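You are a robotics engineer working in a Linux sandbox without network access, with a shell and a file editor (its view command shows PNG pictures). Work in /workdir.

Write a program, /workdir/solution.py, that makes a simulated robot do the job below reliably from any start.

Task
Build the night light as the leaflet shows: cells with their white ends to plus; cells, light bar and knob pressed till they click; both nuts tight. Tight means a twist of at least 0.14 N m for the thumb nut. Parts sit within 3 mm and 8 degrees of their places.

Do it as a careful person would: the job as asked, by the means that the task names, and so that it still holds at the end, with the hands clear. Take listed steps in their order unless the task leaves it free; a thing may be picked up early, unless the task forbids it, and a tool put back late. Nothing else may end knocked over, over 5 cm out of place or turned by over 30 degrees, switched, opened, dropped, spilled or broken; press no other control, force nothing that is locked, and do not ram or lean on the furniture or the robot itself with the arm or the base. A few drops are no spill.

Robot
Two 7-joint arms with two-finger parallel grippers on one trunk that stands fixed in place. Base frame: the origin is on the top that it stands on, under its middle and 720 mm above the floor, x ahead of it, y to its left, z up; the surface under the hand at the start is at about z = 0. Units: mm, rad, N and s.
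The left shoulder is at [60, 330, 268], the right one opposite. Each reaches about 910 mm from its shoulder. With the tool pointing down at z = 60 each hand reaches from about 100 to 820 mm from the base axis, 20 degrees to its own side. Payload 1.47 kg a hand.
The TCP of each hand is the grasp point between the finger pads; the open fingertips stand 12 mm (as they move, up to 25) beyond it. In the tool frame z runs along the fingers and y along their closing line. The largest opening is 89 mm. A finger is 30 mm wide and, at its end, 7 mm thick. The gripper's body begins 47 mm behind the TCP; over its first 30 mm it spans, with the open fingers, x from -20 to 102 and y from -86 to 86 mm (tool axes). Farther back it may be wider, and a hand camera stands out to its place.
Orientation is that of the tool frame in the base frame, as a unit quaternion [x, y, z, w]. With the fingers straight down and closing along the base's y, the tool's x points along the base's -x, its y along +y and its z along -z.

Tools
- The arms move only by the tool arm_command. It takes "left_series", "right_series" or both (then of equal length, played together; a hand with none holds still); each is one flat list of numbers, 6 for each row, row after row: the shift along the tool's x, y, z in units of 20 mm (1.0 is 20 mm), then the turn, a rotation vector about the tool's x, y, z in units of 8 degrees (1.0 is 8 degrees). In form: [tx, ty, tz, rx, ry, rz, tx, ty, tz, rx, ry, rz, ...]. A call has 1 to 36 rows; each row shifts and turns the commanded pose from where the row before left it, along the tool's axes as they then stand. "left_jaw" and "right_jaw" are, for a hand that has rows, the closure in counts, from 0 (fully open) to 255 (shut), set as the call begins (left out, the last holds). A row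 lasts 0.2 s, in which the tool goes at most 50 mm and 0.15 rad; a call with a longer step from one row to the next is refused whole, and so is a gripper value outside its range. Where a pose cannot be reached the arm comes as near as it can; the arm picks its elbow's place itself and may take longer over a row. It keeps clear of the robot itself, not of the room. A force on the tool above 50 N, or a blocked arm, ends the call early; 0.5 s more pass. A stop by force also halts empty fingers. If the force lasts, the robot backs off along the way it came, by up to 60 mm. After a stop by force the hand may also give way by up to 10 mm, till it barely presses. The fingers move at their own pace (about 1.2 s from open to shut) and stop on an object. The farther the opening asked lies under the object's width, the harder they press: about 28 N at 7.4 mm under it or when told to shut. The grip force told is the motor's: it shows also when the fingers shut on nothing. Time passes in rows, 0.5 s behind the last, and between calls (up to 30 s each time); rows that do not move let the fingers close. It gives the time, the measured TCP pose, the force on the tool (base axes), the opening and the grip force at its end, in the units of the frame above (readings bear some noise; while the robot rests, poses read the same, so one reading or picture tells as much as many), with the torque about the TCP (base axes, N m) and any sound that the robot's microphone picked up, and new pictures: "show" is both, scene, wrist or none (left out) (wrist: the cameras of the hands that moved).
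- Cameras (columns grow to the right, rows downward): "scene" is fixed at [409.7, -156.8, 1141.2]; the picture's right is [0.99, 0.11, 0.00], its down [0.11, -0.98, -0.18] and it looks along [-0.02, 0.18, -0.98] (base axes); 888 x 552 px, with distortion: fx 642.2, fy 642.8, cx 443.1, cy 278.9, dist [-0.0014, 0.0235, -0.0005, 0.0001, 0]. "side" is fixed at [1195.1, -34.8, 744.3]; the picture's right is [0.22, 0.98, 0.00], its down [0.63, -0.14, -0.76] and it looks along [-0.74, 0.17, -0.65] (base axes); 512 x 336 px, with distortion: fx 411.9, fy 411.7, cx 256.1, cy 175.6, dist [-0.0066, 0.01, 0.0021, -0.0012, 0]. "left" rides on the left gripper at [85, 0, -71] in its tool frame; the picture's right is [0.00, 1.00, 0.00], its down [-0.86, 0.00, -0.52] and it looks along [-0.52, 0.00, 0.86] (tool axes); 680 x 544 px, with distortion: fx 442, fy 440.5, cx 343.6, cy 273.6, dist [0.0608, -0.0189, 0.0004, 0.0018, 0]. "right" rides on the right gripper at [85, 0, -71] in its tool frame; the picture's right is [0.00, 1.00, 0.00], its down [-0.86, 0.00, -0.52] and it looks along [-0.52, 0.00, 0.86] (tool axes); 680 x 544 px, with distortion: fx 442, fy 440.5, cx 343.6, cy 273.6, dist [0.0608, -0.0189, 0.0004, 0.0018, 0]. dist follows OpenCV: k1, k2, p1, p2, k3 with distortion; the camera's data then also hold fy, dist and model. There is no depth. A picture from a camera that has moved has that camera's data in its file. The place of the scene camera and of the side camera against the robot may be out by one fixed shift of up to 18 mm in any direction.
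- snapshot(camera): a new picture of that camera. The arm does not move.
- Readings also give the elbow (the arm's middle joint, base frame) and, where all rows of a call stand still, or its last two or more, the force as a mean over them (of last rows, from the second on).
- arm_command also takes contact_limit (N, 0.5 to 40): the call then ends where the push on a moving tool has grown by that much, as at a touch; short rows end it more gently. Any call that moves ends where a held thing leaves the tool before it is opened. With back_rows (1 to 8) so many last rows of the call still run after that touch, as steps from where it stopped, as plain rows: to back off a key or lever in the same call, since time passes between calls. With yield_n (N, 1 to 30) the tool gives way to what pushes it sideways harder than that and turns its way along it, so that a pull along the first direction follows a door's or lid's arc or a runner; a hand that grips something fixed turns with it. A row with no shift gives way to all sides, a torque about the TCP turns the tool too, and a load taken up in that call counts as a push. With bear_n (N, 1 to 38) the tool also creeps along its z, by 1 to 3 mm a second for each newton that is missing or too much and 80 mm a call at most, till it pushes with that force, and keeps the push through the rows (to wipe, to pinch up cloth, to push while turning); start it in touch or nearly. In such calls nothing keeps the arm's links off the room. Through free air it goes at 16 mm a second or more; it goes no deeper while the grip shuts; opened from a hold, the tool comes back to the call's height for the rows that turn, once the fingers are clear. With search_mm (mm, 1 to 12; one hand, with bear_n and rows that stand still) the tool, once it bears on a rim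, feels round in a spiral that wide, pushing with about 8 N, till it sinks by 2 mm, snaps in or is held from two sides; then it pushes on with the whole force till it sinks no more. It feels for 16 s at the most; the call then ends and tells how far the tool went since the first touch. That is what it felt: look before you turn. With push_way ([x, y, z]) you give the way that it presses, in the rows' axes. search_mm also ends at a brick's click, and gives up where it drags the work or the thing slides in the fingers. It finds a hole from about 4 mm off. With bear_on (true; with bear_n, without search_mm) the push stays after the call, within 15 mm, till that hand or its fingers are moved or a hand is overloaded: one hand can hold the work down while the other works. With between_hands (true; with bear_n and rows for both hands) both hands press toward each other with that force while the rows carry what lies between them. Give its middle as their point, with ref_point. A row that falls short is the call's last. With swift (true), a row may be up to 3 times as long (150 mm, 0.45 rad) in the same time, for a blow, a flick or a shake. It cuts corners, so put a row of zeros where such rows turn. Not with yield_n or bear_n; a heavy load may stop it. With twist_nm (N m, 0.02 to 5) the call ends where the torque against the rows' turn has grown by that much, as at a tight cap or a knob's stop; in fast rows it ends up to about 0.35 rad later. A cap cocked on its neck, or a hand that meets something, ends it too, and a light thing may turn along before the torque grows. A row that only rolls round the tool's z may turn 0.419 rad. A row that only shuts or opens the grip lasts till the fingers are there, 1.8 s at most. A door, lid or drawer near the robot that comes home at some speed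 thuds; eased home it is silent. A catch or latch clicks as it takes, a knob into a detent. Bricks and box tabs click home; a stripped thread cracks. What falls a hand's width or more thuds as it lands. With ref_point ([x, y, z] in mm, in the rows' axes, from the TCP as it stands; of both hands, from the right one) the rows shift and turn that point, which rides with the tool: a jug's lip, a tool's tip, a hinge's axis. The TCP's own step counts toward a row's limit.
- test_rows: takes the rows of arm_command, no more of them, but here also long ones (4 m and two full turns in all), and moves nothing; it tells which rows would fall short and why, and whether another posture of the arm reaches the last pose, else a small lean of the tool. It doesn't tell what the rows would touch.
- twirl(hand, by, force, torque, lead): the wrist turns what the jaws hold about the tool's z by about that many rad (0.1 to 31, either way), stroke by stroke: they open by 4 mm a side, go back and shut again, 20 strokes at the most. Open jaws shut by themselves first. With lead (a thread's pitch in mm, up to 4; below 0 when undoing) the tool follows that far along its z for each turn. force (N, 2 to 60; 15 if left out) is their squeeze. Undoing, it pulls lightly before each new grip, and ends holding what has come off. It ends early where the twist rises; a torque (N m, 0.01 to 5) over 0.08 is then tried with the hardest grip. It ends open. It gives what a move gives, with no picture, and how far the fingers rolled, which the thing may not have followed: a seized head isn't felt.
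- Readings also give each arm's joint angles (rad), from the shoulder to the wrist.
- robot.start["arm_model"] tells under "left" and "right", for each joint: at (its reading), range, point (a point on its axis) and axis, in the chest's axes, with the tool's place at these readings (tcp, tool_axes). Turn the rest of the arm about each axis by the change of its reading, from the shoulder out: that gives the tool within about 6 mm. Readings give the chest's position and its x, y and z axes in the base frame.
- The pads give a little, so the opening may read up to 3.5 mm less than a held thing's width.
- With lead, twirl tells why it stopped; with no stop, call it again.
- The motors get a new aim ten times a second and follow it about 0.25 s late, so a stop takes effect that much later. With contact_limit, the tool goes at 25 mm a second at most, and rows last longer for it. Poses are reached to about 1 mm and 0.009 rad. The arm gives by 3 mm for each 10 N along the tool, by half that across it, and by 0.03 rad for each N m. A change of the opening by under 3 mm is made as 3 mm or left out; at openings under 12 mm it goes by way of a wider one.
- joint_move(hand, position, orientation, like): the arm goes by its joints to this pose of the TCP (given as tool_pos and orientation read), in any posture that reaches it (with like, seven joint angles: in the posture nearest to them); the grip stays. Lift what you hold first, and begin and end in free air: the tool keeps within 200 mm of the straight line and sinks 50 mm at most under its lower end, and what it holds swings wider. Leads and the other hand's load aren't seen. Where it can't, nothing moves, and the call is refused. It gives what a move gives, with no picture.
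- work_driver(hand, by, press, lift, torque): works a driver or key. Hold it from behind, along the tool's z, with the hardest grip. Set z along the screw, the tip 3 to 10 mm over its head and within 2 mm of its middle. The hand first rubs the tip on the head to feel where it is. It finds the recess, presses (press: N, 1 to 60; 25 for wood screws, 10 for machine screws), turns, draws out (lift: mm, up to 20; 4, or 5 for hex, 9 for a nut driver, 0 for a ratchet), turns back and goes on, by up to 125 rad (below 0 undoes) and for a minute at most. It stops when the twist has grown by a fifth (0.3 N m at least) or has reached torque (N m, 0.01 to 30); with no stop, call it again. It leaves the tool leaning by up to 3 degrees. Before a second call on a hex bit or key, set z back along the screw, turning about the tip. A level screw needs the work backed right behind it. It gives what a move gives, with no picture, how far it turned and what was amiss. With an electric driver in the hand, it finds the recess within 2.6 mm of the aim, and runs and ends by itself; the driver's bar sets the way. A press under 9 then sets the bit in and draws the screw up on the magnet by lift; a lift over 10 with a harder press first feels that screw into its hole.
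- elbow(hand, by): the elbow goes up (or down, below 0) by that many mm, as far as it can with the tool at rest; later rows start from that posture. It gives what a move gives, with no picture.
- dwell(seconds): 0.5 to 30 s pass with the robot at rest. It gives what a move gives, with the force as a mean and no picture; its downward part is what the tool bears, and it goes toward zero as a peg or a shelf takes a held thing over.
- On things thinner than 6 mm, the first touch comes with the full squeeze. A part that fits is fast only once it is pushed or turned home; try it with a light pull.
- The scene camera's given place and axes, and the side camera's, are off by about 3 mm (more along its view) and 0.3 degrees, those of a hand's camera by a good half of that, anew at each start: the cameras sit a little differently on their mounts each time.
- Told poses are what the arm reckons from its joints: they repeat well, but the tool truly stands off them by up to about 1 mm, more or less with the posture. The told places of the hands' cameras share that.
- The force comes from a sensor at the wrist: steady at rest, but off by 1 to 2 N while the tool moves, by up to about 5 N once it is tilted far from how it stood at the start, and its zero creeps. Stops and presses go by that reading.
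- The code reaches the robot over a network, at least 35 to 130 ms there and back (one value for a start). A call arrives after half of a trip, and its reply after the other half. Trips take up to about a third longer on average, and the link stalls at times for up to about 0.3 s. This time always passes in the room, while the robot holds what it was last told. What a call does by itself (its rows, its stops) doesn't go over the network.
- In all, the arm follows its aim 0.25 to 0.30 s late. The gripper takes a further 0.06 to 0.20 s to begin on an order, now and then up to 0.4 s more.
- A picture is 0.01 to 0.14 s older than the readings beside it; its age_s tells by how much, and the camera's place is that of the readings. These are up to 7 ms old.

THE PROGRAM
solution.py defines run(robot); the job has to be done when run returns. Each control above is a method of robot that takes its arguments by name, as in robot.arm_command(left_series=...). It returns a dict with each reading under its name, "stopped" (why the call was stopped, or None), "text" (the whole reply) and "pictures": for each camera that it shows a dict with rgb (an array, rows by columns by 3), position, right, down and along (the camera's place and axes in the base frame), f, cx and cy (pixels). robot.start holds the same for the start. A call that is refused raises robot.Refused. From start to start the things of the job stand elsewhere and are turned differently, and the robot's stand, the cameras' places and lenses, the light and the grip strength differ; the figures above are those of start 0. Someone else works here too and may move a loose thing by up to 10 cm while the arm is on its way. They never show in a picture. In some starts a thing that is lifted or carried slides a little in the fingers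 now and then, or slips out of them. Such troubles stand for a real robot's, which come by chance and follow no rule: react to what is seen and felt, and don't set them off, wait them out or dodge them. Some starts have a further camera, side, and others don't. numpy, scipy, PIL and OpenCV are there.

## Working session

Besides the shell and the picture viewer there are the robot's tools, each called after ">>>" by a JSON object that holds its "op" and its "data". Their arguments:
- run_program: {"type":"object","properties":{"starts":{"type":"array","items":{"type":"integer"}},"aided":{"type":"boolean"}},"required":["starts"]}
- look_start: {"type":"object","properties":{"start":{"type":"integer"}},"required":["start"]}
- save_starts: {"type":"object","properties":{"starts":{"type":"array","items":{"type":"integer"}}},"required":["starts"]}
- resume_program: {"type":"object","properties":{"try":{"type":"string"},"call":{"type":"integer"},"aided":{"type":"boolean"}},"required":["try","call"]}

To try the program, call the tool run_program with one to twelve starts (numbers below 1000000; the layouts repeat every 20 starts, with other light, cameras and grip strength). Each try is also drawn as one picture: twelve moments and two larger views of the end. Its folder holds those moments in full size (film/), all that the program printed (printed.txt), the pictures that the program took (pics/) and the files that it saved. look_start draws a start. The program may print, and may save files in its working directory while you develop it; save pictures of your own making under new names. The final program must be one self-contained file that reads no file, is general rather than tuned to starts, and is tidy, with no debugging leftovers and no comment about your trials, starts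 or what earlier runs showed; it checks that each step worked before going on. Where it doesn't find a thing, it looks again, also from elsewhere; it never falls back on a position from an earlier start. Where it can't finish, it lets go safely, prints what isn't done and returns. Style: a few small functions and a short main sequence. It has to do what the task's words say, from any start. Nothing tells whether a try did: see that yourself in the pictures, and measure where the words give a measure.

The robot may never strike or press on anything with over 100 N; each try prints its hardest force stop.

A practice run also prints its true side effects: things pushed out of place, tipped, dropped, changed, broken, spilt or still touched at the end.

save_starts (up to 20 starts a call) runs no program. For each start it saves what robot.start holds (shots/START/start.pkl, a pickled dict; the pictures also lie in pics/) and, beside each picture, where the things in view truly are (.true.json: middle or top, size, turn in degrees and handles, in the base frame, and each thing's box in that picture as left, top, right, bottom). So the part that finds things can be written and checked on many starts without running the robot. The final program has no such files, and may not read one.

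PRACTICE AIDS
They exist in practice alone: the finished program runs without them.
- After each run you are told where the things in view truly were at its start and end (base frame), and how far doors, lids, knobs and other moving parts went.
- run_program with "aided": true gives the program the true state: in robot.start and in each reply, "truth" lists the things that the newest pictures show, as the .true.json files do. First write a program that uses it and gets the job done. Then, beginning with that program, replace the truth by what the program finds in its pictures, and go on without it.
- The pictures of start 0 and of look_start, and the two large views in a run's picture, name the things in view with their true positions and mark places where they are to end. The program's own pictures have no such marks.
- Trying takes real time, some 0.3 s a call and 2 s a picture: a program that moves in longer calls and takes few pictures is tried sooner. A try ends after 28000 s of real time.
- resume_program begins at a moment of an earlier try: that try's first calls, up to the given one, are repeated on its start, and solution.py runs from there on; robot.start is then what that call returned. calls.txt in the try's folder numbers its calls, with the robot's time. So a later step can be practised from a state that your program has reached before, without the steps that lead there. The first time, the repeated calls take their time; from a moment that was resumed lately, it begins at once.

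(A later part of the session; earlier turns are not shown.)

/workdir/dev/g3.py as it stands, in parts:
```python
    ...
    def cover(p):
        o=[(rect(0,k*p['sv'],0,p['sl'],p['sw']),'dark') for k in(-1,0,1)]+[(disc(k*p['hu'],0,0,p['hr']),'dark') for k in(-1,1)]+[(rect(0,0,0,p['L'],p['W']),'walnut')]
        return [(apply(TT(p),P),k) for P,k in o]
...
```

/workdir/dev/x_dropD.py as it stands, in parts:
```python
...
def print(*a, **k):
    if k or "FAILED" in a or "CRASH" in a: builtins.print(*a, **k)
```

```bash
cd /workdir; cmp solution.py dev/final_050.py && cmp solution.py runs/050_start274/solution.py && echo "solution.py is the version that was run"; python - <<'EOF'
import numpy as np
# start: cover(x,y,yaw), forest, mountain, sun, cells, bar, nuts, knob  (true end places from the run's report)
E={265:[(500,1,90),(515,1),(500,1),(485,1),(500,-29),(501,30),(501,1),(500,-83),(501,85),(549,1)],
266:[(498,101,89),(513,101),(499,101),(483,101),(498,71),(499,130),(499,101),(497,17),(500,185),(547,100)],
267:[(503,2,89),(518,1),(503,2),(488,3),(502,-28),(503,31),(502,2),(500,-82),(504,86),(550,1)],
268:[(501,101,89),(516,101),(501,101),(486,101),(500,71),(501,130),(500,101),(499,17),(502,185),(548,100)],
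269:[(501,2,89),(516,1),(501,2),(486,2),(501,-28),(502,31),(501,2),(500,-82),(503,86),(549,2)],
270:[(461,37,45),(471,26),(461,37),(450,48),(439,15),(481,57),(461,36),(401,-23),(520,96),(495,2)],
271:[(502,105,89),(517,105),(502,105),(487,105),(502,74),(503,133),(503,104),(501,20),(504,188),(551,103)],
272:[(503,100,89),(518,99),(503,100),(488,100),(502,70),(502,129),(502,100),(501,16),(503,184),(550,100)],
273:[(420,-3,45),(430,-13),(420,-3),(409,8),(399,-24),(440,18),(420,-3),(360,-62),(479,56),(454,-37)],
274:[(423,0,45),(433,-11),(423,0),(412,11),(402,-22),(444,20),(423,0),(364,-60),(482,60),(458,-34)],
275:[(424,0,44),(435,-10),(425,1),(414,11),(404,-21),(446,20),(425,0),(365,-59),(485,59),(459,-34)],
276:[(462,35,44),(473,24),(462,35),(452,46),(440,13),(482,55),(462,34),(402,-24),(522,93),(495,0)]}
N=np.array([(0,-15),(0,0),(0,15),(-29.5,0),(29.5,0),(0,0),(-84,0),(84,0),(0,-48)])
for s,(c,*p) in E.items():
    a=np.radians(c[2]); R=np.array([[np.cos(a),-np.sin(a)],[np.sin(a),np.cos(a)]])
    print(s,'worst miss %.1f mm'%np.linalg.norm((np.array(p)-c[:2])@R-N,axis=1).max())
EOF
ls runs/050_start274/pics | grep png | sort -n | tr '\n' ' '
```

```text
solution.py is the version that was run
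265 worst miss 1.1 mm
266 worst miss 1.0 mm
267 worst miss 1.5 mm
268 worst miss 1.0 mm
269 worst miss 0.8 mm
270 worst miss 1.6 mm
271 worst miss 1.6 mm
272 worst miss 1.6 mm
273 worst miss 0.9 mm
274 worst miss 1.1 mm
275 worst miss 1.7 mm
276 worst miss 1.7 mm
000_left.png 000_right.png 000_scene.png 000_side.png 008_right.png 010_right.png 016_left.png 019_left.png 022_left.png 024_left.png 028_left.png 033_left.png 038_left.png 058_left.png 061_left.png 064_left.png 079_left.png 082_left.png 090_left.png 093_left.png 109_left.png 111_left.png 115_left.png 121_left.png 124_left.png 134_left.png 138_left.png 146_left.png 148_left.png 164_left.png 166_left.png 168_left.png 170_left.png 174_left.png 183_left.png 186_left.png 193_left.png 196_left.png 211_left.png 213_left.png 216_left.png 218_left.png 221_left.png 229_left.png 231_left.png 241_left.png 243_left.png 246_left.png 248_left.png 252_left.png 259_left.png 261_left.png 269_left.png 271_left.png 453_left.png 455_left.png 458_left.png 460_left.png 464_left.png 477_left.png 479_left.png 482_left.png 484_left.png 486_left.png 489_left.png 492_left.png 506_right.png 520_right.png 522_right.png 530_right.png 532_right.png 680_right.png 682_right.png 684_right.png 687_right.png 720_left.png 722_left.png 726_left.png 729_left.png 732_left.png 734_left.png 741_right.png 760_right.png 762_right.png 764_right.png 766_right.png 769_right.png 779_right.png 781_right.png 784_right.png 786_right.png 789_right.png 799_right.png 803_right.png 810_right.png 812_right.png 830_right.png 832_right.png 835_right.png 842_left.png 846_left.png 857_left.png 859_left.png 872_left.png 874_left.png 876_left.png 878_left.png 881_left.png 890_left.png 892_left.png 894_left.png 896_left.png 899_left.png 908_left.png 910_left.png 923_left.png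 925_left.png 927_left.png 930_left.png 933_left.png 942_left.png 944_left.png 960_left.png 962_left.png 
```

View /workdir/runs/050_start274/film.png

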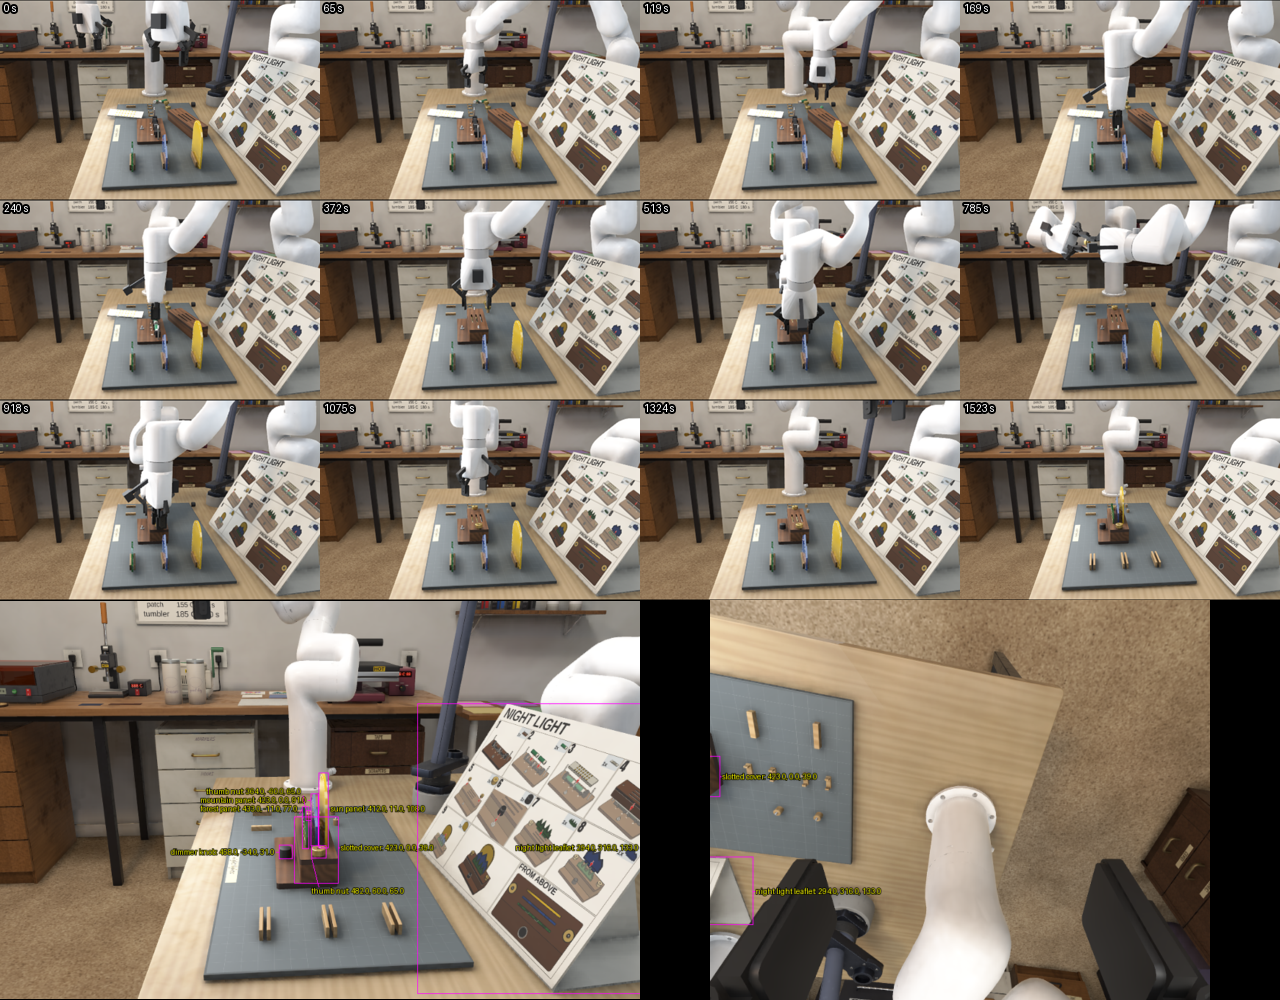

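```bash
cd /workdir; python - <<'EOF'
import cv2,numpy as np
d='runs/050_start274/pics/'
ims=[cv2.imread(d+n+'.png') for n in ('146_left','148_left','680_right','682_right')]
cv2.imwrite('/tmp/last.png',np.vstack([np.hstack(ims[:2]),np.hstack(ims[2:])]))
EOF
```

```text
(no output)
```

View /tmp/last.png

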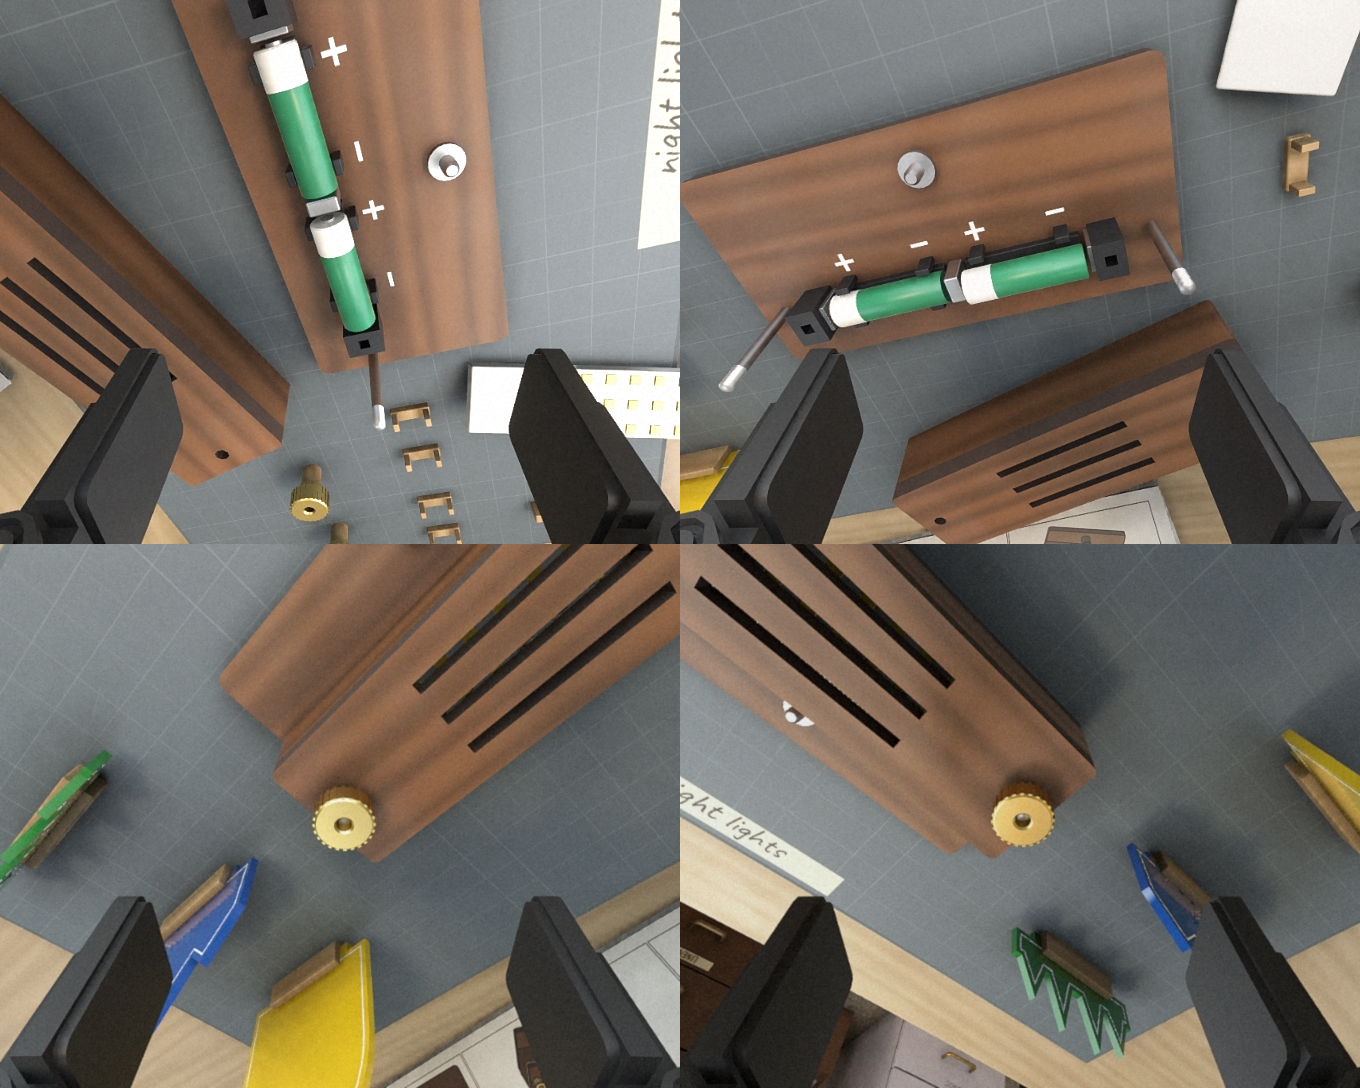

